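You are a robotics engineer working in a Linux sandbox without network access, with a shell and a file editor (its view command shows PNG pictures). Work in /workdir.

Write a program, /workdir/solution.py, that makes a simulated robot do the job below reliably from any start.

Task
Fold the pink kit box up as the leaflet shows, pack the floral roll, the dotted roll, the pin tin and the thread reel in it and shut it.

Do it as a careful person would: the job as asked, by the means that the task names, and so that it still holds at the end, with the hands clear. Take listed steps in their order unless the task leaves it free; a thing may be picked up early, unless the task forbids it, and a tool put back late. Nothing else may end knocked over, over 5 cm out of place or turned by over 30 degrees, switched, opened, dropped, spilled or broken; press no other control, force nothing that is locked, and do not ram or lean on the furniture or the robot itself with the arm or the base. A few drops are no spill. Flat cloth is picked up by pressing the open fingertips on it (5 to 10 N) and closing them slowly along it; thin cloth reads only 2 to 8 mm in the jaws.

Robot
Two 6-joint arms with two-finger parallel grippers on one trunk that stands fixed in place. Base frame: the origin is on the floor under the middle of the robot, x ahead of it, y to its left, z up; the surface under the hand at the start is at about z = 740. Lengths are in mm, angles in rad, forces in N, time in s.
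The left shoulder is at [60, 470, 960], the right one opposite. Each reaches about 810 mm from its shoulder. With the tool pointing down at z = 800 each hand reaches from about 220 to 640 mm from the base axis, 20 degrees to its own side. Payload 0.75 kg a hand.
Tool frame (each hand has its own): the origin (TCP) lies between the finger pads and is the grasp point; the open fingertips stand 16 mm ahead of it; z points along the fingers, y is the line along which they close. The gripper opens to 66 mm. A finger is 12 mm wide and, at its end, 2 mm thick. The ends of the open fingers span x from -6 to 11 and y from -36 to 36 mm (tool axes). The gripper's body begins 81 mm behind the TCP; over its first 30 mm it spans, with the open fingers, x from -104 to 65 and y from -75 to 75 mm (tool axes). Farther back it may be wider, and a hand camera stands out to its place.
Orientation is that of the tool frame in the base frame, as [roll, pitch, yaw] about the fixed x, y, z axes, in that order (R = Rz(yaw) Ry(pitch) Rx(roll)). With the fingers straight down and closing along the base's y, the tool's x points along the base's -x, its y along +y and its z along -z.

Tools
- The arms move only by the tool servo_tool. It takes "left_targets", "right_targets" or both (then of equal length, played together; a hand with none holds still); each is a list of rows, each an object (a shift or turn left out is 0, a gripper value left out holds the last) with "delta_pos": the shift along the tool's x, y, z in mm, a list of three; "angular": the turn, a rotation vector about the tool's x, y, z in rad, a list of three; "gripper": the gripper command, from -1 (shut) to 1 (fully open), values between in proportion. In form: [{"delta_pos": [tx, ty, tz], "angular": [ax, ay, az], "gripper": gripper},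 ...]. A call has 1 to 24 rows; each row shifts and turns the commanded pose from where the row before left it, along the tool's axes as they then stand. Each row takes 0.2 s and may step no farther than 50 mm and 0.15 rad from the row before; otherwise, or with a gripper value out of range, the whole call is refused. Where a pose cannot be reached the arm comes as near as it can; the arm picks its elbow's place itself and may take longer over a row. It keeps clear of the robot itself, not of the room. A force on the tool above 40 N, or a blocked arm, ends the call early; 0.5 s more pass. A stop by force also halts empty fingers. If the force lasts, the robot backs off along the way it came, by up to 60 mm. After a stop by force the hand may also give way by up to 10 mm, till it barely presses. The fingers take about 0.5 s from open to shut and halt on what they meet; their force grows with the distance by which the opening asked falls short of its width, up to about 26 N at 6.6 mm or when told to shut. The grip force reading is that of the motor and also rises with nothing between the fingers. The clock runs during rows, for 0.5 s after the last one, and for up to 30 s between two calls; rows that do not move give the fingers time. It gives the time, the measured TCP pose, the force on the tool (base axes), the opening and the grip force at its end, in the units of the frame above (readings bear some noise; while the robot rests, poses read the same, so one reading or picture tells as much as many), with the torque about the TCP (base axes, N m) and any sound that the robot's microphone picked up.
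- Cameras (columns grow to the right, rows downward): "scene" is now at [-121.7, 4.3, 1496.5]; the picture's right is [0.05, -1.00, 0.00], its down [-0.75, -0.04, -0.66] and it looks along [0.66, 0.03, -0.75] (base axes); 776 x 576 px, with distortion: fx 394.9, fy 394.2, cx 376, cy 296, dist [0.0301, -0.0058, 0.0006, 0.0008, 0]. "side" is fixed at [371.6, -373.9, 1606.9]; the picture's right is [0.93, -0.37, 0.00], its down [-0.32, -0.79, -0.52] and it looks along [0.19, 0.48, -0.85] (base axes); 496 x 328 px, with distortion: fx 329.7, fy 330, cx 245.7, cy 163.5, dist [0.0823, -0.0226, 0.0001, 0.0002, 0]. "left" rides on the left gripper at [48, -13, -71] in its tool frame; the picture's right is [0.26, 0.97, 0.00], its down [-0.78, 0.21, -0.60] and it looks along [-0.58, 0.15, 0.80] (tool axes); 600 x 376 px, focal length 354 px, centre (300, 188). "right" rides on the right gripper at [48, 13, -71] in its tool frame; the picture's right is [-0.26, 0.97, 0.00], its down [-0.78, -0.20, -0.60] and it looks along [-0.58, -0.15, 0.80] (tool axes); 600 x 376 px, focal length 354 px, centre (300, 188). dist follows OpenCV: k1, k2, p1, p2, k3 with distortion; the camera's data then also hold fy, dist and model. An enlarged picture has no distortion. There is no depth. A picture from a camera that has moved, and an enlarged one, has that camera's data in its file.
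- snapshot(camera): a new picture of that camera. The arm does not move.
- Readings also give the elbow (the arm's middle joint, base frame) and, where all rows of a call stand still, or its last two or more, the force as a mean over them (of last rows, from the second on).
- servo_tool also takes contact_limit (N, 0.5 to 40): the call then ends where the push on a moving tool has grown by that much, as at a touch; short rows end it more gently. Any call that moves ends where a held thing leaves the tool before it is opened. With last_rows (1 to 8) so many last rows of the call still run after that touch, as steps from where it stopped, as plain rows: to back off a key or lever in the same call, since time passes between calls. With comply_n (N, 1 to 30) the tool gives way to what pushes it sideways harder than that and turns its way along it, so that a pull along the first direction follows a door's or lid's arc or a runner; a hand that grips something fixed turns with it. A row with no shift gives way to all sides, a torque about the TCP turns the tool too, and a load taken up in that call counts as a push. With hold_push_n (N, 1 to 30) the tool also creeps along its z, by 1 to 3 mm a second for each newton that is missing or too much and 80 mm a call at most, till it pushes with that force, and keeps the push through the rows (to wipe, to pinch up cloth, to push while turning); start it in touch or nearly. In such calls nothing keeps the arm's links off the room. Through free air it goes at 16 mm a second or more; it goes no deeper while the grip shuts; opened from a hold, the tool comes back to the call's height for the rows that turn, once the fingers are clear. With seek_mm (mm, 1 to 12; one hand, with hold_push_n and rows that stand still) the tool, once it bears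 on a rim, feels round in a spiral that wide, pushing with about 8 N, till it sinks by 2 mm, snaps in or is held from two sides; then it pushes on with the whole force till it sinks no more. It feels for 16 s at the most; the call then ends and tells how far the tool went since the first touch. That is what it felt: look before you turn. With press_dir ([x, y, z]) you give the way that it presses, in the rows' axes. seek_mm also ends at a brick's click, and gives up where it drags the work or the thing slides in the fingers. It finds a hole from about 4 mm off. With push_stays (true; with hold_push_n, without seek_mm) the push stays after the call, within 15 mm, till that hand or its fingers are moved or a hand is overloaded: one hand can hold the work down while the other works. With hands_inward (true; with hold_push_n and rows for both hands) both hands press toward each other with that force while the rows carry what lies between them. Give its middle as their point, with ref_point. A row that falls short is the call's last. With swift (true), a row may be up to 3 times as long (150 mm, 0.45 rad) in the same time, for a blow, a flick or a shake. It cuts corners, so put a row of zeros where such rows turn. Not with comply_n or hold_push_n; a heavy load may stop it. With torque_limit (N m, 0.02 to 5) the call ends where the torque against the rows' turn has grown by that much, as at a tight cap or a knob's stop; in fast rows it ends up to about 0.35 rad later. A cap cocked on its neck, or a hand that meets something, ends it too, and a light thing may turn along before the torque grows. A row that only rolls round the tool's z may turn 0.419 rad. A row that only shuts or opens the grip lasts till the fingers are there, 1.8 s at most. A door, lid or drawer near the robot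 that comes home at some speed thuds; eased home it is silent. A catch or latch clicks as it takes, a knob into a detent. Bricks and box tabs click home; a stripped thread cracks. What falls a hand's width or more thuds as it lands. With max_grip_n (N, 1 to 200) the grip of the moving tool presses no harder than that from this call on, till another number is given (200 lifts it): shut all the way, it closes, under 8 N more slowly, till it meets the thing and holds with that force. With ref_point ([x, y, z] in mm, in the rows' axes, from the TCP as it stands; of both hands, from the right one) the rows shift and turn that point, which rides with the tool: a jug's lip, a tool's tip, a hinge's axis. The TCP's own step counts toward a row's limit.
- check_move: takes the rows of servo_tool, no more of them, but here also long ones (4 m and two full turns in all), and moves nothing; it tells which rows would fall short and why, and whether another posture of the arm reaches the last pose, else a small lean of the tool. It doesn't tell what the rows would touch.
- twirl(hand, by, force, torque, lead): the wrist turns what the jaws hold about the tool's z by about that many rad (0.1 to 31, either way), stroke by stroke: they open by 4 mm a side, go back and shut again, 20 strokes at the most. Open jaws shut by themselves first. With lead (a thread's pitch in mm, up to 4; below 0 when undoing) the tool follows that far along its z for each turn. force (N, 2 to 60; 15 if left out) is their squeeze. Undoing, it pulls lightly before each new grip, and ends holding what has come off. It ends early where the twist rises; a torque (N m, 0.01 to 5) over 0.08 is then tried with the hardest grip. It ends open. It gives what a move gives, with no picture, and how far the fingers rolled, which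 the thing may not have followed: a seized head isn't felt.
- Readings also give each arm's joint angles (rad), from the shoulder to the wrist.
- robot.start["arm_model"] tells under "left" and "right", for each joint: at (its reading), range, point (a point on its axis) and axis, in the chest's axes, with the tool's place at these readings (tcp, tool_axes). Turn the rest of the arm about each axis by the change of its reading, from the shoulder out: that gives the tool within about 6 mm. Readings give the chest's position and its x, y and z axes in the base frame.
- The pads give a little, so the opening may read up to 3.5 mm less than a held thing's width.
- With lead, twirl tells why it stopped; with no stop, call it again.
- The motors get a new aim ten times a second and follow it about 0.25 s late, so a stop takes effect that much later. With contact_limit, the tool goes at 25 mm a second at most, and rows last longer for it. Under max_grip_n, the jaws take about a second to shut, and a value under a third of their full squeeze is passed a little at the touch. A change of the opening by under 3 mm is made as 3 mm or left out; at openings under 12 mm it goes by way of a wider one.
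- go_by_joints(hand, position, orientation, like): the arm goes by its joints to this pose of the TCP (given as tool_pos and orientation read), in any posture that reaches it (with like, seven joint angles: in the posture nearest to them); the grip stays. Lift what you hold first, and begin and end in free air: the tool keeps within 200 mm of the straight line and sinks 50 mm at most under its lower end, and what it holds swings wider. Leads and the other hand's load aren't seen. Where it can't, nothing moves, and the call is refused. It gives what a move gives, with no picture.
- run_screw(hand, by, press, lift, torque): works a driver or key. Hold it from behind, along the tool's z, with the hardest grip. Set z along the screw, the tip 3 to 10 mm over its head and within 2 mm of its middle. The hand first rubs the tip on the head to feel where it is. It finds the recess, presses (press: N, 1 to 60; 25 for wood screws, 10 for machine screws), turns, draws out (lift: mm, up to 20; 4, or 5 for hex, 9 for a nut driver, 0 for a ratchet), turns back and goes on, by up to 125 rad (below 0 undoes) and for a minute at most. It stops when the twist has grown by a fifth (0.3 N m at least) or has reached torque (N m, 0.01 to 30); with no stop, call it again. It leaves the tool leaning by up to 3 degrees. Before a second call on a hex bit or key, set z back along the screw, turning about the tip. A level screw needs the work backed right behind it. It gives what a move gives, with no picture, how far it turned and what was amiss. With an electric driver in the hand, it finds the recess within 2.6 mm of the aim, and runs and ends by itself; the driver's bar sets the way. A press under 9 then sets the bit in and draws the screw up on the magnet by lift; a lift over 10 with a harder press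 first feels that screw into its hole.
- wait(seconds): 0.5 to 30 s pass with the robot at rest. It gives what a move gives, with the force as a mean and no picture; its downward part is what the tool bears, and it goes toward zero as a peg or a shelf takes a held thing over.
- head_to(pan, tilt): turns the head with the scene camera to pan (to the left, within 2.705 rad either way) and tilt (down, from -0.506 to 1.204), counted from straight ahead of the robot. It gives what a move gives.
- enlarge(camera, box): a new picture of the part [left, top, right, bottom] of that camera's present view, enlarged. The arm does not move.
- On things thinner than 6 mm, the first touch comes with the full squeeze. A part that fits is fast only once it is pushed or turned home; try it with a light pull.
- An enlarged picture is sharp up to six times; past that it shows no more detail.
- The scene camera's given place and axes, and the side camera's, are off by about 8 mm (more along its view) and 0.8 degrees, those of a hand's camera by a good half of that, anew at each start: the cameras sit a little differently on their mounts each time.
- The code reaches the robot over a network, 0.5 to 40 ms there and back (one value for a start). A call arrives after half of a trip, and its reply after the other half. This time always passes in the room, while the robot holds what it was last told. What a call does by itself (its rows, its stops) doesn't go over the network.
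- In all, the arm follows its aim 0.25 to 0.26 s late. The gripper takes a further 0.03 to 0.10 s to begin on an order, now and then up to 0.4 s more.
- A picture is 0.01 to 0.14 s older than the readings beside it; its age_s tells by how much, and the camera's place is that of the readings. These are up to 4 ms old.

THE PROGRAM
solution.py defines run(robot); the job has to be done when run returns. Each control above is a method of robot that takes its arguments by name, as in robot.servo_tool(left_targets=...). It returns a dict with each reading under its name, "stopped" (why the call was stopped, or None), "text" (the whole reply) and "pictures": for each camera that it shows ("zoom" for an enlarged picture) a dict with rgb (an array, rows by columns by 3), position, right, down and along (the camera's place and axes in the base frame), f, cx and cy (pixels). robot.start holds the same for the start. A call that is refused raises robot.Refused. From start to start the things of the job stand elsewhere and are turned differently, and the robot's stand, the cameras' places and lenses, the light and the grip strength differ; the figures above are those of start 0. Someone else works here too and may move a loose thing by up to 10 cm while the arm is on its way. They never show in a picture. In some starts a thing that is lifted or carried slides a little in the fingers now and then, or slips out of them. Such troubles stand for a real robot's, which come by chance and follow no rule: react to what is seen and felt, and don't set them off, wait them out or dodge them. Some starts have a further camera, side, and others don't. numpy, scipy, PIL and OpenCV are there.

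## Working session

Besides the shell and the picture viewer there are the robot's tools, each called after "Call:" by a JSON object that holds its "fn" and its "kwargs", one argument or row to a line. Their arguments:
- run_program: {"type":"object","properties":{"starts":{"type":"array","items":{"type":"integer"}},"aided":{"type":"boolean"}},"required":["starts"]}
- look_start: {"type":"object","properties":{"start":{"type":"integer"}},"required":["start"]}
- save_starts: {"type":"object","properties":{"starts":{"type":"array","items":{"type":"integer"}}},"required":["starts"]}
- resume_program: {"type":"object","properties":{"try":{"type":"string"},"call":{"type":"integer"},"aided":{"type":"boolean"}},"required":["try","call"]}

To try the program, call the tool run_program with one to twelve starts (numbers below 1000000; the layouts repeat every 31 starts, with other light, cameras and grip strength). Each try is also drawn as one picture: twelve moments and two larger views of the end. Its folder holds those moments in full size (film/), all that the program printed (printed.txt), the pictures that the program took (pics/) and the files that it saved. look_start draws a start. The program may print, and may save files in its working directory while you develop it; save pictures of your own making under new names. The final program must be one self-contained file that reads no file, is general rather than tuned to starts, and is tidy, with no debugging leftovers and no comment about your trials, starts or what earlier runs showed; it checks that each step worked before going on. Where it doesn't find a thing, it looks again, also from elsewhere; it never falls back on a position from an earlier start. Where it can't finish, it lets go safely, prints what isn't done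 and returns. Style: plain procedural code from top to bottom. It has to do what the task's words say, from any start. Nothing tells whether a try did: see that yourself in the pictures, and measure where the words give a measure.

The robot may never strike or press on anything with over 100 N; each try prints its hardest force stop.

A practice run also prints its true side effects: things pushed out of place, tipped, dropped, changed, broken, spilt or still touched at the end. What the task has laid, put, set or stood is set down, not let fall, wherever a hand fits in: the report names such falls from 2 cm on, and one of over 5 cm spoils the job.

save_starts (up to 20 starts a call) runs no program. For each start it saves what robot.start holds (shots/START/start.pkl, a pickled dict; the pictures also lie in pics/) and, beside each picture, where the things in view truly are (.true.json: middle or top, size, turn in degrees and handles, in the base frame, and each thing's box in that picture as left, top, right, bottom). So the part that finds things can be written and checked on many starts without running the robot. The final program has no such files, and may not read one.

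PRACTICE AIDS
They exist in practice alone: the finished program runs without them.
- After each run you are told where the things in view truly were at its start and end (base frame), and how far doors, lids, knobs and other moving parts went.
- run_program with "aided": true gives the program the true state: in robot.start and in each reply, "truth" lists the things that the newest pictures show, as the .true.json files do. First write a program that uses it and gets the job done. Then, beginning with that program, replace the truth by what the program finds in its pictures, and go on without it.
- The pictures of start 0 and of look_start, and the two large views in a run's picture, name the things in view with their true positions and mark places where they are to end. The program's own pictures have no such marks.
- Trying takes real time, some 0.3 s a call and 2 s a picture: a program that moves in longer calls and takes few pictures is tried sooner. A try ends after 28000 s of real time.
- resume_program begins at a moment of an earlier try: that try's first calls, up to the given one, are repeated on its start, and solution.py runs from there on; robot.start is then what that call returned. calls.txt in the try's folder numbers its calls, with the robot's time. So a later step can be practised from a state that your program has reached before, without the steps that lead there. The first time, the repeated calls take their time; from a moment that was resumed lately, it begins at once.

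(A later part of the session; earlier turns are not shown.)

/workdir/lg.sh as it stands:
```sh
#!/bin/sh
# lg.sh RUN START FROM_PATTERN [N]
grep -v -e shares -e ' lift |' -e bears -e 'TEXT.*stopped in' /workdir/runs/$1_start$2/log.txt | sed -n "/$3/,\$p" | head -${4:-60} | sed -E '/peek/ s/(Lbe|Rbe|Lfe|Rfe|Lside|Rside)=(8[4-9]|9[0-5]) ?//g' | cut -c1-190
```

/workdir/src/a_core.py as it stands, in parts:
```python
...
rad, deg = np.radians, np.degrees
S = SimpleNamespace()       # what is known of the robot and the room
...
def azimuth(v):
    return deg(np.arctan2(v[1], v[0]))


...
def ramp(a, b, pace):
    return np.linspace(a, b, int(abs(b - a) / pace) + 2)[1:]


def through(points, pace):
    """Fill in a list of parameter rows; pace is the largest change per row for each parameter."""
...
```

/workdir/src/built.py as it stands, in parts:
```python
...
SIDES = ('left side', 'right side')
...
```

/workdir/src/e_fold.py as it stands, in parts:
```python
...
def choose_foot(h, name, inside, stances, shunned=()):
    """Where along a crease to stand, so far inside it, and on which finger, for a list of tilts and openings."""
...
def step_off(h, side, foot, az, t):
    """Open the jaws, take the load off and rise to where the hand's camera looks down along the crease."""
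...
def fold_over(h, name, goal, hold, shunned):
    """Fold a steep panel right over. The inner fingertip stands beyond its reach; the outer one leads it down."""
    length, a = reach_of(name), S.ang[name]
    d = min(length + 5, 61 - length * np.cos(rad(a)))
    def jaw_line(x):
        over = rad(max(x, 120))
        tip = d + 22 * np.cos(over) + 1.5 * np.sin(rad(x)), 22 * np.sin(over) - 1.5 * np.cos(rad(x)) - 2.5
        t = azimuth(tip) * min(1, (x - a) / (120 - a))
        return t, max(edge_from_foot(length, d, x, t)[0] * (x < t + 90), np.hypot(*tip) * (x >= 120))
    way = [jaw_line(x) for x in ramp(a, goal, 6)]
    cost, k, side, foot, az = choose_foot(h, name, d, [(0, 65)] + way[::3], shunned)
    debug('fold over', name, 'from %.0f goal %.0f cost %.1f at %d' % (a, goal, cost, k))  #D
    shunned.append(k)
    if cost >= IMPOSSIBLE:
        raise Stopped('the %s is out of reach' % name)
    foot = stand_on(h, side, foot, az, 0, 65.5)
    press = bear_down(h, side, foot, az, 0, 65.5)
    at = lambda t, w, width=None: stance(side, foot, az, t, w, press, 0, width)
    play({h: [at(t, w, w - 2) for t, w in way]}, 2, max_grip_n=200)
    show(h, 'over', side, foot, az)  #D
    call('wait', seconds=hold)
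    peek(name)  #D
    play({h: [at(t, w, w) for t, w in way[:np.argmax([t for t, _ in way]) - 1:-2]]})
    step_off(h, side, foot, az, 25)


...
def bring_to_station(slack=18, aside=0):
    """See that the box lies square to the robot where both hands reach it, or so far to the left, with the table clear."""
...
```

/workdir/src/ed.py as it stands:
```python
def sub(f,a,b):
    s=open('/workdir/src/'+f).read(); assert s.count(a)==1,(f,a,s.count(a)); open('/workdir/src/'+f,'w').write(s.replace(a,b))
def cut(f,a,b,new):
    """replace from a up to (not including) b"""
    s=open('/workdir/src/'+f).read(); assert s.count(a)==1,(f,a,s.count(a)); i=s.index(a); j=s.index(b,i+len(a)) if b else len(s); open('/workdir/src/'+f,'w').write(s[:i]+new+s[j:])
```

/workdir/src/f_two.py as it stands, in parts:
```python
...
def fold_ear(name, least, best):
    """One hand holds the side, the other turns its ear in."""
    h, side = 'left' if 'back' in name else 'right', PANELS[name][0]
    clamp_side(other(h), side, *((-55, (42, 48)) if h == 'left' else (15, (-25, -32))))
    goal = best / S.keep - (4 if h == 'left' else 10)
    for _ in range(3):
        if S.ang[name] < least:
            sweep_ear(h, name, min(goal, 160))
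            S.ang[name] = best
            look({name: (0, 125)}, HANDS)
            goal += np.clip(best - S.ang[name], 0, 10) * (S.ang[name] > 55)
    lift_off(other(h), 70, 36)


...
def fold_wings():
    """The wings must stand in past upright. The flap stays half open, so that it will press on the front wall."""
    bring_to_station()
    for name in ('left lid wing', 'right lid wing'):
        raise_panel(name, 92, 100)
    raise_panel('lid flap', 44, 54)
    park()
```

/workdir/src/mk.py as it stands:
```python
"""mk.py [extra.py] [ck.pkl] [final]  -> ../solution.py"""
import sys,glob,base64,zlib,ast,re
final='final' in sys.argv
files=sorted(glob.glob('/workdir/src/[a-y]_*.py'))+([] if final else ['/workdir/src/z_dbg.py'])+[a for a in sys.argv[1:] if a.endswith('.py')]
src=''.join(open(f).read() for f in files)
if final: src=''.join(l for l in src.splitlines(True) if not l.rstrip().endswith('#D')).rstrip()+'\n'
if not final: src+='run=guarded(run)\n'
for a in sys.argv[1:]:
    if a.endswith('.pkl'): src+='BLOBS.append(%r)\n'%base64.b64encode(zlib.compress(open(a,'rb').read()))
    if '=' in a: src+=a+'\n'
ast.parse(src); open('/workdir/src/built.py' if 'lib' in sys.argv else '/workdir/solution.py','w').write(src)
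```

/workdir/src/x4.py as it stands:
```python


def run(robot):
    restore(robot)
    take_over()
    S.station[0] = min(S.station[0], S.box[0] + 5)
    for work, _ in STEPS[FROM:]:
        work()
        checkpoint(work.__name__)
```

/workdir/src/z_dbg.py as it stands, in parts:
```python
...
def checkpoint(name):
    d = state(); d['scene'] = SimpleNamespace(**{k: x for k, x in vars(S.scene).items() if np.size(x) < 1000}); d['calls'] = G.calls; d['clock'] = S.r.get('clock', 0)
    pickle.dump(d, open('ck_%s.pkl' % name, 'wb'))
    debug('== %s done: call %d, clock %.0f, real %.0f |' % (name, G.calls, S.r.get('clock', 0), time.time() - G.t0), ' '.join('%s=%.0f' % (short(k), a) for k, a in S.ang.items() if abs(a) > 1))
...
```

View /workdir/m.png

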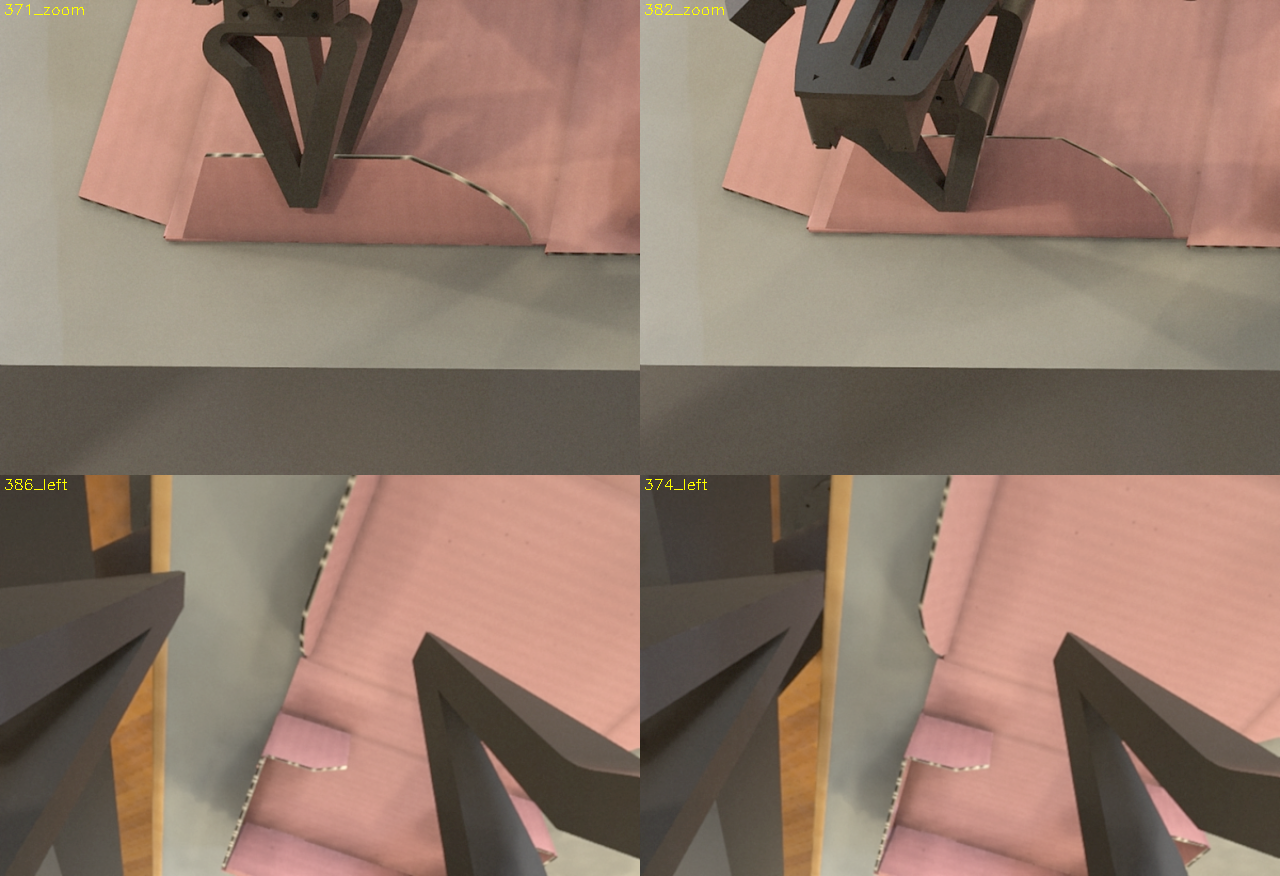

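```bash
cd /workdir/src; python3 - <<'EOF'
from ed import *
cut('e_fold.py', "    def jaw_line(x):", "    cost, k, side, foot, az = choose_foot(h, name, d, [(0, 65)]", '''    arc = [(d + 28 * np.cos(x) + 1.5 * np.sin(x), 28 * np.sin(x) - 1.5 * np.cos(x) - 2.5) for x in rad(ramp(72, goal, 6))]
    way = through([(0, 65), (azimuth(arc[0]), min(65, np.hypot(*arc[0]) + max(0, 85 - a) / 4))], [5, 4])
    way += [(azimuth(tip), np.hypot(*tip)) for tip in arc[1:]]
''')
sub('e_fold.py', "[(0, 65)] + way[::3]", "way[::3]")
sub('e_fold.py', "    step_off(h, side, foot, az, 25)", "    step_off(h, side, foot, az, 33)")
sub('e_fold.py', "        goal = best / S.keep\n", "        if name not in SIDES:\n            bring_to_station(20)\n        goal = best / S.keep\n")
sub('f_two.py', '''press on the front wall."""
    bring_to_station()
''', '''press on the front wall."""
''')
sub('x4.py', "        checkpoint(work.__name__)\n", "        checkpoint(work.__name__)\n        S.station[0] = 402\n")
EOF
python3 mk.py lib; python3 dry.py 0 23 2>&1 | tail; python3 mk.py x4.py ck28_raised.pkl ck0_raised.pkl FROM=3
```

```text
===== 0 [550. 267.] 4.0
   !! left fold_wings/raise_panel/fold_over strain 0.99 gap 424 lim 0.65 err 0 jump 0.74
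   !! left raise_panel/fold_over/step_off strain 1.05 gap 414 lim 0.68 err 0 jump 0.70
   done calls 348 t 987 cpu 11
===== 23 [433. 218.] -5.0
   !! left fold_wings/raise_panel/fold_over strain 1.01 gap 423 lim 0.66 err 0 jump 0.72
   !! left raise_panel/fold_over/step_off strain 1.04 gap 412 lim 0.69 err 0 jump 0.67
   done calls 341 t 965 cpu 10
```

Call:
{"fn": "resume_program", "kwargs": {
  "try": "060_start28",
  "call": 268,
  "aided": true
}}

```text
start 28: the program ran to its end; ended at 1790 s after 655 calls; force stops 4, the hardest at 43 N; side effects: none; picture: runs/068_start28/film.png
truly, at the start (base frame, mm): pink kit box middle [407.0, 340.0, 741.0], turned -93.0 degrees; floral roll middle [470.0, 33.0, 754.0], turned 46.0 degrees; pink kit box inside top [409.0, 340.0, 743.0], turned -93.0 degrees; dotted roll middle [471.0, -60.0, 754.0], turned 83.0 degrees; pin tin middle [362.0, -104.0, 750.0], turned -74.0 degrees; thread reel middle [320.0, -5.0, 757.0], turned -151.0 degrees; pink kit box front wall middle [308.0, 345.0, 741.0], turned to -0.0 degrees (shut 90.0, open 0.0); pink kit box wall top middle [282.0, 346.0, 741.0], turned to -0.0 degrees (shut 90.0, open 0.0); pink kit box inner wall middle [257.0, 347.0, 741.0], turned to 0.0 degrees (shut 90.0, open 0.0); pink kit box left front ear middle [312.0, 469.0, 741.0], turned to -0.0 degrees (shut 90.0, open 0.0); pink kit box left side middle [413.0, 464.0, 741.0], turned to 0.0 degrees (shut 90.0, open 0.0); pink kit box right front ear middle [299.0, 221.0, 741.0], turned to -0.0 degrees (shut 90.0, open 0.0); pink kit box right side middle [401.0, 216.0, 741.0], turned to 0.0 degrees (shut 90.0, open 0.0); pink kit box back wall middle [506.0, 335.0, 741.0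], turned to -0.0 degrees (shut 90.0, open 0.0); pink kit box left back ear middle [512.0, 459.0, 741.0], turned to 0.0 degrees (shut 90.0, open 0.0); pink kit box right back ear middle [500.0, 211.0, 741.0], turned to 0.0 degrees (shut 90.0, open 0.0)
truly, at the end (base frame, mm): pink kit box middle [381.0, 54.0, 741.0], turned 2.0 degrees; floral roll middle [439.0, 62.0, 757.0], turned 2.0 degrees; pink kit box inside top [381.0, 55.0, 743.0], turned 2.0 degrees; dotted roll middle [322.0, 56.0, 757.0], turned -178.0 degrees; thread reel middle [380.0, 98.0, 760.0], turned -113.0 degrees; pink kit box left front ear middle [310.0, -22.0, 764.0], turned to 89.6 degrees (shut 90.0, open 0.0); pink kit box wall top middle [383.0, -20.0, 786.0], turned to 91.6 degrees (shut 90.0, open 0.0); pink kit box left back ear middle [302.0, 124.0, 764.0], turned to 89.4 degrees (shut 90.0, open 0.0); pink kit box back wall middle [378.0, 131.0, 764.0], turned to 87.8 degrees (shut 90.0, open 0.0); pink kit box front wall middle [383.0, -23.0, 764.0], turned to 89.4 degrees (shut 90.0, open 0.0); pink kit box inner wall middle [383.0, -16.0, 764.0], turned to 87.5 degrees (shut 90.0, open 0.0); pink kit box lid flap middle [383.0, -12.0, 762.0], turned to 84.9 degrees (shut 90.0, open 0.0); pink kit box right back ear middle [454.0, 129.0, 763.0], turned to 90.1 degrees (shut 90.0, open 0.0); pink kit box lid middle [380.0, 60.0, 783.0], turned to 94.8 degrees (shut 90.0, open 0.0); pink kit box left side middle [279.0, 50.0, 764.0], turned to 89.6 degrees (shut 90.0, open 0.0); pink kit box left lid wing middle [286.0, 55.0, 766.0], turned to 99.2 degrees (shut 90.0, open 0.0)
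truly, parts that move: pink kit box front wall turns from 90 (shut) to 0 (open) degrees: -0 at the start, -0 to 90.7 on the way, 89.4 at the end; pink kit box wall top turns from 90 (shut) to 0 (open) degrees: -0 at the start, -0 to 91.7 on the way, 91.6 at the end; pink kit box inner wall turns from 90 (shut) to 0 (open) degrees: 0 at the start, 0 to 119.9 on the way, 87.5 at the end; pink kit box left front ear turns from 90 (shut) to 0 (open) degrees: -0 at the start, -0 to 97.9 on the way, 89.6 at the end; pink kit box left side turns from 90 (shut) to 0 (open) degrees: 0 at the start, 0 to 89.6 on the way, 89.6 at the end; pink kit box right front ear turns from 90 (shut) to 0 (open) degrees: -0 at the start, -0 to 91.2 on the way, 89.6 at the end; pink kit box right side turns from 90 (shut) to 0 (open) degrees: 0 at the start, 0 to 92 on the way, 91.3 at the end; pink kit box back wall turns from 90 (shut) to 0 (open) degrees: -0 at the start, -1.5 to 90.6 on the way, 87.8 at the end
```

```bash
cd /workdir; ./lg.sh 068 28 'pinched' 150 | grep -v -e grazing -e 'bite '
```

```text
   pinched w8.4 g22 F [1.2 3.1 0.3] off [-0.6  3.5  0.1] tip [ -0.6 -71.   15.3]
     peek c286 front=90 inner=114 top=65
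   pressed w0.0 g17 F [-0.2  0.8 28.1] off [-1.   4.  -1.9] tip [ 80.1 -67.4  48.2]
     peek c290 back=-1 front=90 inner=112 top=68
   eased w9.2 g7 F [-2.3 -5.9  0. ] off [-0.3 -0.5  0.7] tip [ -0.4 -74.   15.3]
     peek c294 front=90 inner=109 top=71
   pressed w0.0 g17 F [-3.1  1.5 30.4] off [-1.   0.7  1.1] tip [ 80.1 -73.3  51.5]
     peek c299 back=-1 front=90 inner=115 top=65
   eased w9.0 g8 F [-2.  -5.7 -3.1] off [-2.1  5.   2.5] tip [ -2.2 -68.3  17.1]
     peek c303 front=90 inner=114 top=66
   pressed w0.0 g17 F [-3.2  0.2 31.8] off [-0.7 -0.5  1.2] tip [ 80.4 -70.   51.6]
     peek c308 back=-1 front=90 inner=117 top=63
   eased w9.0 g7 F [ 0.9  2.8 -4.3] off [-1.7  7.   2.6] tip [ -1.7 -66.1  17.2]
     peek c312 front=90 inner=115 top=65
STOP stopped in row 1 (right hand): the held thing left the tool; the commanded pose is now the measured one
LOOK FAILED 0
LOOK FAILED 1
  c331 t682 box 378 58 1.1 (+9 +1 +0) front=48(52!) top=43(32!) inner=61(69!) Lside=83 Lfe=76(83!) Lbe=87(86) Rside=83 Rfe=93 Rbe=95
== raised1 done: call 331, clock 682, real 231 | front=48 top=43 inner=61 Lside=83 Lfe=76 Lbe=87 Rside=83 Rfe=93 Rbe=95
clamp right side cost 1.9 -28 1
   card 2.1 [-0.3  0.8 -1.2]
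   rolled w25.0 g1 F [-2.2 -3.2  2.9] off [-3.  -0.3 -4.8] tip [ -3.2 -65.4  14.1]
     peek c340 front=89 inner=104 top=55
   pinched w8.6 g16 F [-0.3  3.1  0.3] off [-1.8  6.1  1.5] tip [ -1.8 -68.3  16.6]
     peek c343 front=90 inner=119 top=61
  TEXT c346 stops so far: 1, the hardest at 40 N
STOP stopped in row 6 (left hand): the force on the tool passed its limit at 40 N (the readings are from after the stop); the commanded pose is now the measured one
  TEXT c347 stops so far: 1, the hardest at 40 N
FAILED lock_front stopped in row 6 (left hand): the force on the tool passed its limit at 40 N (the readings are from after the stop); the commanded pose is now the measured one
LOOK FAILED 0
LOOK FAILED 1
  c363 t753 box 363 47 -0.1 (+9 +1 -0) front=48(52!) top=49(40!) inner=63(71!) Lside=83 Lfe=76(83!) Lbe=87(86) Rside=83 Rfe=93 Rbe=95
== raised2 done: call 363, clock 753, real 395 | front=48 top=49 inner=63 Lside=83 Lfe=76 Lbe=87 Rside=83 Rfe=93 Rbe=95
clamp right side cost 1.9 -28 1
   card 2.1 [-0.9  1.1 -0.5]
   rolled w25.2 g1 F [-2.2 -2.6  3.9] off [-3.4 -1.  -4.4] tip [ -3.6 -66.1  14.6]
     peek c372 front=89 inner=104 top=56
   pinched w8.8 g11 F [-0.8 -0.4  0.5] off [-2.9  5.3  0.7] tip [ -3.  -69.1  15.8]
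     peek c375 front=90 inner=119 top=60
   pressed w0.0 g17 F [-0.1  0.  23.8] off [ -5.4   8.8 -15.7] tip [ 75.6 -62.3  34.1]
     peek c379 front=90 inner=111 top=69
STOP stopped in row 4 (left hand): the force on the tool passed its limit at 40 N (the readings are from after the stop); the commanded pose is now the measured one
FAILED lock_front stopped in row 4 (left hand): the force on the tool passed its limit at 40 N (the readings are from after the stop); the commanded pose is now the measured one
LOOK FAILED 0
LOOK FAILED 1
  c399 t829 box 358 40 -4.8 (+9 -0 +0) front=48(52!) top=47(40!) inner=65(71!) Lside=83 Lfe=78(83!) Lbe=86(86) Rside=83 Rfe=59(88!) Rbe=94
   found floral roll [ 372.8 -243.2   89. ] score 0.47 (+10 -1 -1 z754 tilt 0)
   found dotted roll [ 530.4 -184.1   90. ] score 0.97 (+8 -1 +0 z754 tilt 0)
   found pin tin [ 451.5 -162.9   89. ] score 0.92 (+10 +0 +0 z750 tilt 0)
   found thread reel [ 315.5 -158.4  161. ] score 0.61 (+10 -0 +7 z757 tilt 0)
shift thread reel right cost 0.9 az 60 lean (0, 0) to [ 290. -160.   90.]
   found thread reel [ 314.4 -159.3  161. ] score 0.79 (+8 -1 +7 z757 tilt 0)
   grip 30.9
   let go at 30.9 [-3.  -0.  -1.4]
   found floral roll [ 373.4 -242.5   89. ] score 0.49 (+10 -1 -1 z754 tilt 0)
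   found dotted roll [ 531.4 -184.2   92. ] score 0.97 (+9 -1 +2 z754 tilt 0)
   found pin tin [ 451.5 -163.    90. ] score 0.93 (+10 +0 +1 z750 tilt 0)
   found thread reel [ 288. -159.  162.] score 0.59 (+9 -1 -23 z757 tilt 0)
slide cost 2.3 right side 0 -20 -1 3 [369.   49.9  -0. ] [380.  60.   0.]
   card 2.1 [-0.6  0.3  0.9]
  c419 t881 box 381 58 0.9 (+8 -0 -0) top=45(40!) inner=67(71!) Lside=83 Rside=83(83) Rfe=59(88!)
== raised3 done: call 420, clock 886, real 650 | front=49 top=45 inner=67 Lside=83 Lfe=82 Lbe=86 Rside=83 Rfe=59 Rbe=94
clamp right side cost 1.9 -28 1
   card 2.1 [-2.7  1.1 -2.6]
   rolled w25.2 g0 F [-2.5 -1.6  4.2] off [-2.   0.9 -4.8] tip [ -2.2 -64.1  14.2]
     peek c429 front=89 inner=104 top=54
   pinched w8.4 g22 F [-1.6  1.   0.5] off [-0.2  5.5  1.8] tip [ -0.1 -68.9  17. ]
     peek c432 front=90 inner=119 top=60
STOP stopped in row 6 (left hand): the force on the tool passed its limit at 40 N (the readings are from after the stop); the commanded pose is now the measured one
FAILED lock_front stopped in row 6 (left hand): the force on the tool passed its limit at 40 N (the readings are from after the stop); the commanded pose is now the measured one
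LOOK FAILED 0
LOOK FAILED 1
  c452 t939 box 364 47 0.6 (+8 +1 -0) front=49(52!) top=51(40!) inner=60(71!) Lside=83 Lfe=74(83!) Lbe=68(86!) Rside=83 Rfe=59 Rbe=94
== raised4 done: call 452, clock 939, real 796 | front=49 top=51 inner=60 flap=1 Lside=83 Lfe=74 Lbe=68 Rside=83 Rfe=59 Rbe=94
clamp right side cost 1.9 -28 1
   card 2.1 [-1.1 -0.3 -0.5]
   rolled w25.0 g1 F [ 0.  -1.1  2.7] off [-2.  -0.5 -3.4] tip [ -2.2 -65.6  15.5]
     peek c461 front=89 inner=104 top=55
   pinched w8.6 g13 F [-1.7 -0.3  0. ] off [-0.6  5.6  3.2] tip [ -0.6 -69.   18.4]
     peek c464 front=90 inner=119 top=60
   pressed w0.0 g17 F [-2.5  3.1 23.3] off [ -4.3   9.  -15.3] tip [ 76.7 -62.   34.6]
     peek c468 front=90 inner=112 top=68
   eased w8.8 g13 F [ -3.8 -10.2   1. ] off [1.7 3.  6.3] tip [  1.6 -70.4  20.9]
     peek c472 front=90 inner=113 top=67
   pressed w0.0 g16 F [ 2.5 -2.2 31.7] off [1.4 1.9 0.9] tip [ 82.6 -72.2  51.3]
     peek c477 back=-1 front=90 inner=115 top=65
   eased w8.8 g13 F [-0.5 -3.7 -4.2] off [1.  5.4 4.1] tip [  1.  -67.9  18.7]
     peek c481 front=90 inner=115 top=65
   pressed w0.0 g16 F [-2.5  0.9 30.2] off [-0.6 -0.1  1.1] tip [ 80.6 -69.6  51.4]
     peek c486 back=-1 front=90 inner=116 top=64
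   eased w8.8 g13 F [ 0.2 -3.2 -4.8] off [-0.3  6.1  5.2] tip [ -0.2 -67.1  19.8]
     peek c490 front=90 inner=115 top=65
LOOK FAILED 0
LOOK FAILED 1
  c506 t1031 box 360 44 1.4 (+9 +0 +0) front=49(52) top=40(40) inner=72(71) Lside=83 Lfe=80(83) Lbe=70(86!) Rside=83 Rfe=59 Rbe=94
   found floral roll [ 372.6 -242.8   91. ] score 0.49 (+10 -1 +1 z754 tilt 0)
   found dotted roll [ 531.1 -184.3   92. ] score 0.97 (+9 -1 +2 z754 tilt 0)
   found pin tin [ 451.4 -163.9   90. ] score 0.93 (+10 -1 +1 z750 tilt 0)
   found thread reel [ 287.9 -158.9  162. ] score 0.58 (+9 -1 -23 z757 tilt 0)
slide cost 2.0 right side 0 -20 -1 3 [369.9  52.2   0. ] [380.  60.   0.]
   card 2.1 [-0.5 -1.4  0.4]
  c515 t1059 box 381 61 0.8 (+9 +1 -0) Lside=83 Lbe=70(86!) Rside=83(82) Rfe=60(88!)
== raised5 done: call 516, clock 1064, real 1063 | front=49 top=42 inner=71 flap=1 Lside=83 Lfe=82 Lbe=70 Rside=83 Rfe=60 Rbe=94
clamp right side cost 1.9 -28 1
   card 2.1 [-3.2 -2.1 -2.9]
   rolled w23.5 g1 F [-0.6  1.8  4.1] off [-3.4  0.9 -2. ] tip [ -3.5 -64.   17. ]
     peek c525 front=89 inner=105 top=54
   pinched w8.6 g19 F [-0.2  1.5  0.9] off [-3.3  5.7  2.5] tip [ -3.2 -68.6  17.7]
     peek c528 front=90 inner=119 top=60
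   pressed w0.0 g17 F [ 5.6 -3.9 31.6] off [ 0.7 -0.7  1.9] tip [ 82.  -72.3  52.4]
     peek c532 front=90 inner=113 top=67
   eased w9.2 g7 F [-3.8 -5.8  0.3] off [-2.6  0.1  2.6] tip [ -2.7 -73.3  17.2]
     peek c536 front=90 inner=108 top=72
   pressed w0.0 g17 F [ 1.6 -2.8 30.3] off [-3.2 -0.3  0.8] tip [ 78.  -74.3  51.2]
     peek c541 back=-1 front=90 inner=114 top=66
   eased w9.0 g7 F [-1.2 -2.  -4. ] off [-2.   3.6  3.5] tip [ -2.  -69.6  18.2]
     peek c545 front=90 inner=114 top=66
   pressed w0.0 g17 F [ 1.9 -2.7 30. ] off [-2.  -1.4  1.4] tip [ 79.1 -70.9  51.8]
     peek c550 back=-1 front=90 inner=117 top=62
   eased w9.2 g7 F [-1.  -1.3 -3.9] off [-2.2  5.1  4.8] tip [ -2.1 -68.1  19.5]
     peek c554 front=90 inner=115 top=65
STOP stopped in row 1 (right hand): the held thing left the tool; the commanded pose is now the measured one
LOOK FAILED 0
LOOK FAILED 1
  c573 t1142 box 376 61 1.8 (+8 +1 -0) front=49(52) top=37(33!) inner=69(71) Lside=83 Lfe=84(83) Lbe=86(86) Rside=83 Rfe=60 Rbe=94
== raised6 done: call 573, clock 1142, real 1283 | front=49 top=37 inner=69 flap=1 Lside=83 Lfe=84 Lbe=86 Rside=83 Rfe=60 Rbe=94
clamp right side cost 1.9 -28 1
   card 2.1 [-2.2  1.7 -2.9]
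   rolled w22.3 g1 F [-1.7 -2.5  2.2] off [-3.8 -0.8 -5.7] tip [ -4.  -65.8  13.2]
     peek c582 front=89 inner=106 top=55
   pinched w8.4 g22 F [-0.9  2.7 -1.6] off [-3.7  5.1 -1.5] tip [ -3.6 -69.3  13.6]
     peek c585 front=91 inner=120 top=60
   pressed w0.0 g16 F [-2.5  1.5 24.4] off [ -4.    8.6 -14.9] tip [ 77.3 -62.4  35. ]
     peek c589 front=90 inner=117 top=62
   eased w9.0 g8 F [-2.7 -7.   1.3] off [1.7 2.4 7.5] tip [  1.8 -71.   22.2]
     peek c593 back=1 front=90 inner=117 top=63
   pressed w0.0 g17 F [ 1.7 -2.6 31. ] off [-0.8 -0.1  2.1] tip [ 80.4 -74.1  52.5]
     peek c598 back=-1 front=90 inner=117 top=62
   eased w9.0 g7 F [-0.4 -2.  -5.1] off [0.2 4.5 2.1] tip [  0.3 -68.8  16.7]
     peek c602 front=90 inner=115 top=65
   pressed w0.0 g16 F [ 0.5 -1.8 30.9] off [-0.2 -0.2  1.6] tip [ 81.  -69.8  52. ]
     peek c607 back=-1 front=90 inner=117 top=63
   eased w9.0 g8 F [ 0.   0.5 -5.4] off [-1.6  6.1  2.4] tip [ -1.4 -67.   17. ]
     peek c611 front=90 inner=114 top=65
STOP stopped in row 1 (right hand): the held thing left the tool; the commanded pose is now the measured one
LOOK FAILED 0
LOOK FAILED 1
  c630 t1236 box 374 60 2.7 (+8 +1 -0) front=49(52) top=37(33!) inner=69(71) Lside=83 Lfe=82(83) Lbe=86(86) Rside=83 Rfe=60 Rbe=94
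== raised7 done: call 630, clock 1236, real 1507 | front=49 top=37 inner=69 flap=1 Lside=83 Lfe=82 Lbe=86 Rside=83 Rfe=60 Rbe=94
clamp right side cost 1.9 -28 1
```

```bash
cd /workdir; ./lg.sh 068 28 'raised7 done' 200 | grep -v -e grazing -e 'bite ' -e found -e 'TEXT' | awk '/fold_front done/{f=1} f||/raised|HEARD|eased|FAILED|pressed/' | cut -c1-150 | head -130
```

```text
== raised7 done: call 630, clock 1236, real 1507 | front=49 top=37 inner=69 flap=1 Lside=83 Lfe=82 Lbe=86 Rside=83 Rfe=60 Rbe=94
   pressed w0.0 g16 F [-5.1  3.7 28.8] off [-0.9  3.8 -3.1] tip [ 80.3 -67.6  47.1]
   eased w9.2 g7 F [-1.8 -2.4 -0.5] off [1.  1.5 3.5] tip [  1.  -72.   18.1]
   pressed w0.0 g17 F [-2.1  0.7 32.1] off [-0.3  0.5  1.6] tip [ 80.9 -73.6  52. ]
   eased w9.0 g8 F [-0.6 -3.5 -4.1] off [-0.5  4.4  3. ] tip [ -0.4 -68.9  17.6]
   pressed w0.0 g17 F [-1.2  0.1 31.5] off [-1.  -2.1  1.5] tip [ 80.1 -71.6  51.9]
   eased w9.2 g8 F [-1.5 -3.  -3.6] off [-1.4  4.7  3. ] tip [ -1.2 -68.5  17.6]
LOOK FAILED 0
LOOK FAILED 1
== raised8 done: call 684, clock 1328, real 1714 | front=49 top=41 inner=72 flap=1 Lside=83 Lfe=80 Lbe=72 Rside=83 Rfe=62 Rbe=94
   pressed w0.0 g17 F [-1.8  1.4 27.9] off [-0.1  5.5 -3.6] tip [ 81.4 -65.9  46.6]
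  HEARD click, click
   eased w9.2 g7 F [-2.1 -6.8 -0.2] off [-1.7 -0.3  2.1] tip [ -1.8 -73.6  16.7]
== fold_front done: call 712, clock 1393, real 1822 | front=87 top=82 inner=96 flap=1 Lside=88 Lfe=80 Lbe=72 Rside=92 Rfe=62 Rbe=94
shift pin tin right cost 2.7 az 90 lean (5, 0) to [ 450. -240.   90.]
   grip 6.9
FAILED shift the pin tin is not between the fingers
slide cost 0.6 left side 0 0 1 3 [387.8  63.3   0. ] [402.  60.   0.]
   card 2.1 [-0.2  1.  -2.7]
  c730 t1424 box 401 59 0.6 (+9 +1 -0) top=83(79!) inner=96(100!) Lside=88(89) Lfe=80(90!) Lbe=72(85!) Rside=91(92) Rfe=62(90!)
stroke left lid wing from 0 goal 137 cost 1.3 at 0
   top 44.4 | t43.4 w42.4 g11 l11 z32 I(0.1 -0.6) foot 0.7
     peek c741 Lwg=63 flap=1 Rwg=1 
  c744 t1452 box 400 58 0.6 (+9 -1 -0) Lfe=80(90!) Lbe=81(85!) Lwg=29(29)
stroke left lid wing from 29 goal 137 cost 1.3 at 0
   top 33.6 | t43.1 w25.2 g0 l5 z23 I(1.3 -0.4) foot 0.5
     peek c751 Lwg=113 flap=1 Rwg=1 
  c754 t1468 box 400 60 0.6 (+9 +1 -0) Lfe=80(90!) Lwg=57(57)
fold over left lid wing from 57 goal 163 cost 1.2 at 0
   over | t27.3 w11.5 g0 l-1 z23 I(3.3 -0.8) foot 1.1
     peek c761 Lwg=168 flap=1 Rwg=1 
  c765 t1498 box 400 60 0.6 (+8 +2 -0) Lfe=80(90!) Lwg=99(100)
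stroke right lid wing from 0 goal 137 cost 1.2 at 0
   top 45.7 | t43.3 w38.0 g9 l10 z20 I(0.9 0.3) foot 1.1
     peek c775 Lwg=100 flap=1 Rwg=55 
  c778 t1520 box 394 58 1.4 (+9 +0 +0) top=85(79!) Rfe=68(90!) Rwg=24(25)
stroke right lid wing from 24 goal 137 cost 1.1 at 0
   top 37.7 | t43.0 w27.3 g0 l9 z20 I(1.7 -0.1) foot 1.2
     peek c785 Lwg=100 flap=1 Rwg=111 
  c788 t1539 box 393 59 1.5 (+9 +1 +0) Rfe=71(90!) Rwg=58(57)
fold over right lid wing from 58 goal 164 cost 1.1 at 0
   over | t24.9 w13.0 g0 l5 z21 I(2.5 -0.1) foot 1.1
     peek c796 Lwg=100 flap=1 Rwg=167 
  c800 t1569 box 391 60 1.7 (+8 +1 -0) Rfe=71(90!) Rwg=100(100)
stroke lid flap from 1 goal 102 cost 1.1 at 0
   top 43.3 | t43.3 w42.2 g11 l10 z35 I(1.6 -0.8) foot 1.1
     peek c810 inner=100 Lwg=100 flap=62 Rwg=100 
STOP stopped in row 2 (left hand): the force on the tool passed its limit at 43 N (the readings are from after the stop); the commanded pose is now th
FAILED stroke stopped in row 2 (left hand): the force on the tool passed its limit at 43 N (the readings are from after the stop); the commanded pose 
  c818 t1594 box 392 58 1.8 (+9 +1 -0) top=86(79!) flap=27(28) Rwg=97(100!)
stroke lid flap from 27 goal 102 cost 1.0 at 0
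   top 35.8 | t39.4 w27.7 g0 l3 z25 I(0.2 -0.5) foot 0.8
     peek c825 inner=100 Lwg=100 flap=110 Rwg=100 
  c828 t1611 box 391 57 1.8 (+8 +0 -0) top=87(79!) flap=51(55!)
== fold_wings done: call 829, clock 1614, real 2184 | front=88 top=87 inner=96 flap=51 Lside=88 Lfe=80 Lbe=84 Lwg=99 Rside=92 Rfe=71 Rbe=93 Rwg=100
  c830 t1614 box 391 57 1.8 (+8 -0 -0) top=87(79!) inner=96(100!) flap=51(55!) Lfe=80(90!)
shift floral roll right cost 9.0 az 89 lean (30, 0) to [448.3  62.7  91.8]
   grip 35.3
   let go at 35.3 [1.  2.7 3.9]
  c841 t1636 box 392 57 2.0 (+8 -0 -0) top=87(79!) inner=96(100!) flap=51(55!) Lfe=80(90!)
shift dotted roll right cost 2.6 az 92 lean (15, 0) to [335.3  58.6  92. ]
   grip 35.3
   let go at 35.3 [-1.7  0.9  2.1]
  c853 t1658 box 392 56 2.0 (+9 -1 -0) top=87(79!) inner=96(100!) flap=51(55!) Lfe=80(90!)
shift pin tin right cost 3.2 az 90 lean (20, 0) to [392.7  41.5  92. ]
   grip 39.3
   let go at 39.3 [-0.9  1.9  3. ]
  c865 t1680 box 392 56 2.0 (+9 -1 -0) top=87(79!) inner=96(100!) flap=51(55!) Lfe=80(90!)
shift thread reel right cost 4.8 az 120 lean (35, 0) to [390.7  98.3  92. ]
   grip 30.9
   let go at 30.9 [0.9 1.3 2.6]
  c877 t1702 box 392 56 2.0 (+9 -1 -0) top=87(79!) inner=96(100!) flap=51(55!) Lfe=80(90!)
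== pack done: call 878, clock 1702, real 2305 | front=88 top=87 inner=96 flap=51 Lside=88 Lfe=80 Lbe=84 Lwg=99 Rside=92 Rfe=80 Rbe=93 Rwg=100
   card 2.1 [ 3.   0.1 -0.4]
  c889 t1727 box 391 56 2.6 (+8 -0 -0) inner=96(88!) back=24 Lfe=80(90!) Rfe=80(90!)
== lifted done: call 889, clock 1727, real 2359 | front=88 top=88 inner=96 back=24 flap=49 Lside=89 Lfe=80 Lbe=84 Lwg=99 Rside=91 Rfe=80 Rbe=92 Rwg=10
     peek c893 back=91 front=89 inner=88 Lwg=100 lid=49 flap=52 Rwg=100 top=92
  c895 t1744 box 391 54 2.5 (+8 -2 -0) top=89(92!) inner=96(88!) back=88(91!) lid=67(64!) Lfe=80(90!) Lbe=84(90!) Rfe=80(90!)
== half done: call 895, clock 1744, real 2400 | front=90 top=89 inner=96 back=88 lid=67 flap=50 Lside=89 Lfe=80 Lbe=84 Lwg=101 Rside=91 Rfe=80 Rbe=92 
     peek c898 back=90 front=89 inner=87 lid=65 flap=52 Rwg=100 top=92
   draw w0.0 g16 F [1.2 0.1 1.1] off [-0.7 -1.1 -0. ] tip [-15.7 -84.3  86.8]
     peek c900 back=90 front=89 inner=87 lid=66 flap=59 Rwg=100 top=92
   draw w0.0 g16 F [-0.9 -3.4  0.4] off [-1.5  1.2  2.4] tip [-16.4 -73.   73.3]
     peek c902 back=89 front=89 inner=87 lid=70 flap=81 Rwg=100 top=92
   draw w0.0 g16 F [-1.3 -4.5  1.1] off [-1.3  0.5  3.1] tip [-16.3 -65.6  62. ]
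     peek c904 back=88 front=89 inner=87 lid=73 flap=97 top=92
   draw w0.0 g15 F [-2.  -6.6  0. ] off [-1.7  3.7  8.6] tip [-16.4 -61.2  60.5]
     peek c906 back=88 front=89 inner=87 lid=74 flap=105 top=92
   lower w0.0 g16 F [ 0.  -3.8  0.1] off [-2.2  4.3  8.7] tip [-16.9 -60.6  60.7]
     peek c908 back=87 front=89 inner=87 lid=78 flap=105 Rwg=100 top=92
   lower w0.0 g16 F [-1.2 -5.3  0. ] off [-1.3  3.3  8.2] tip [-16.  -61.7  60.2]
     peek c910 back=86 front=89 inner=87 lid=84 flap=102 top=92
   pressed w54.4 g1 F [-3.1  2.5 25.4] off [-3.2  3.4 -1. ] tip [11.7 55.9 40.7]
     peek c916 back=91 front=89 Lwg=99 lid=92 flap=88 Rwg=99 top=92
  c923 t1790 box 389 53 2.2 (+8 -1 +0) inner=96(88!) back=88(88) lid=94(95) Lfe=80(90!) Lbe=84(89!) Rfe=84(90!)
== shut_lid done: call 923, clock 1790, real 2507 | front=89 top=90 inner=96 back=88 lid=94 flap=85 Lside=89 Lfe=80 Lbe=84 Lwg=101 Rside=92 Rfe=84 Rbe
```

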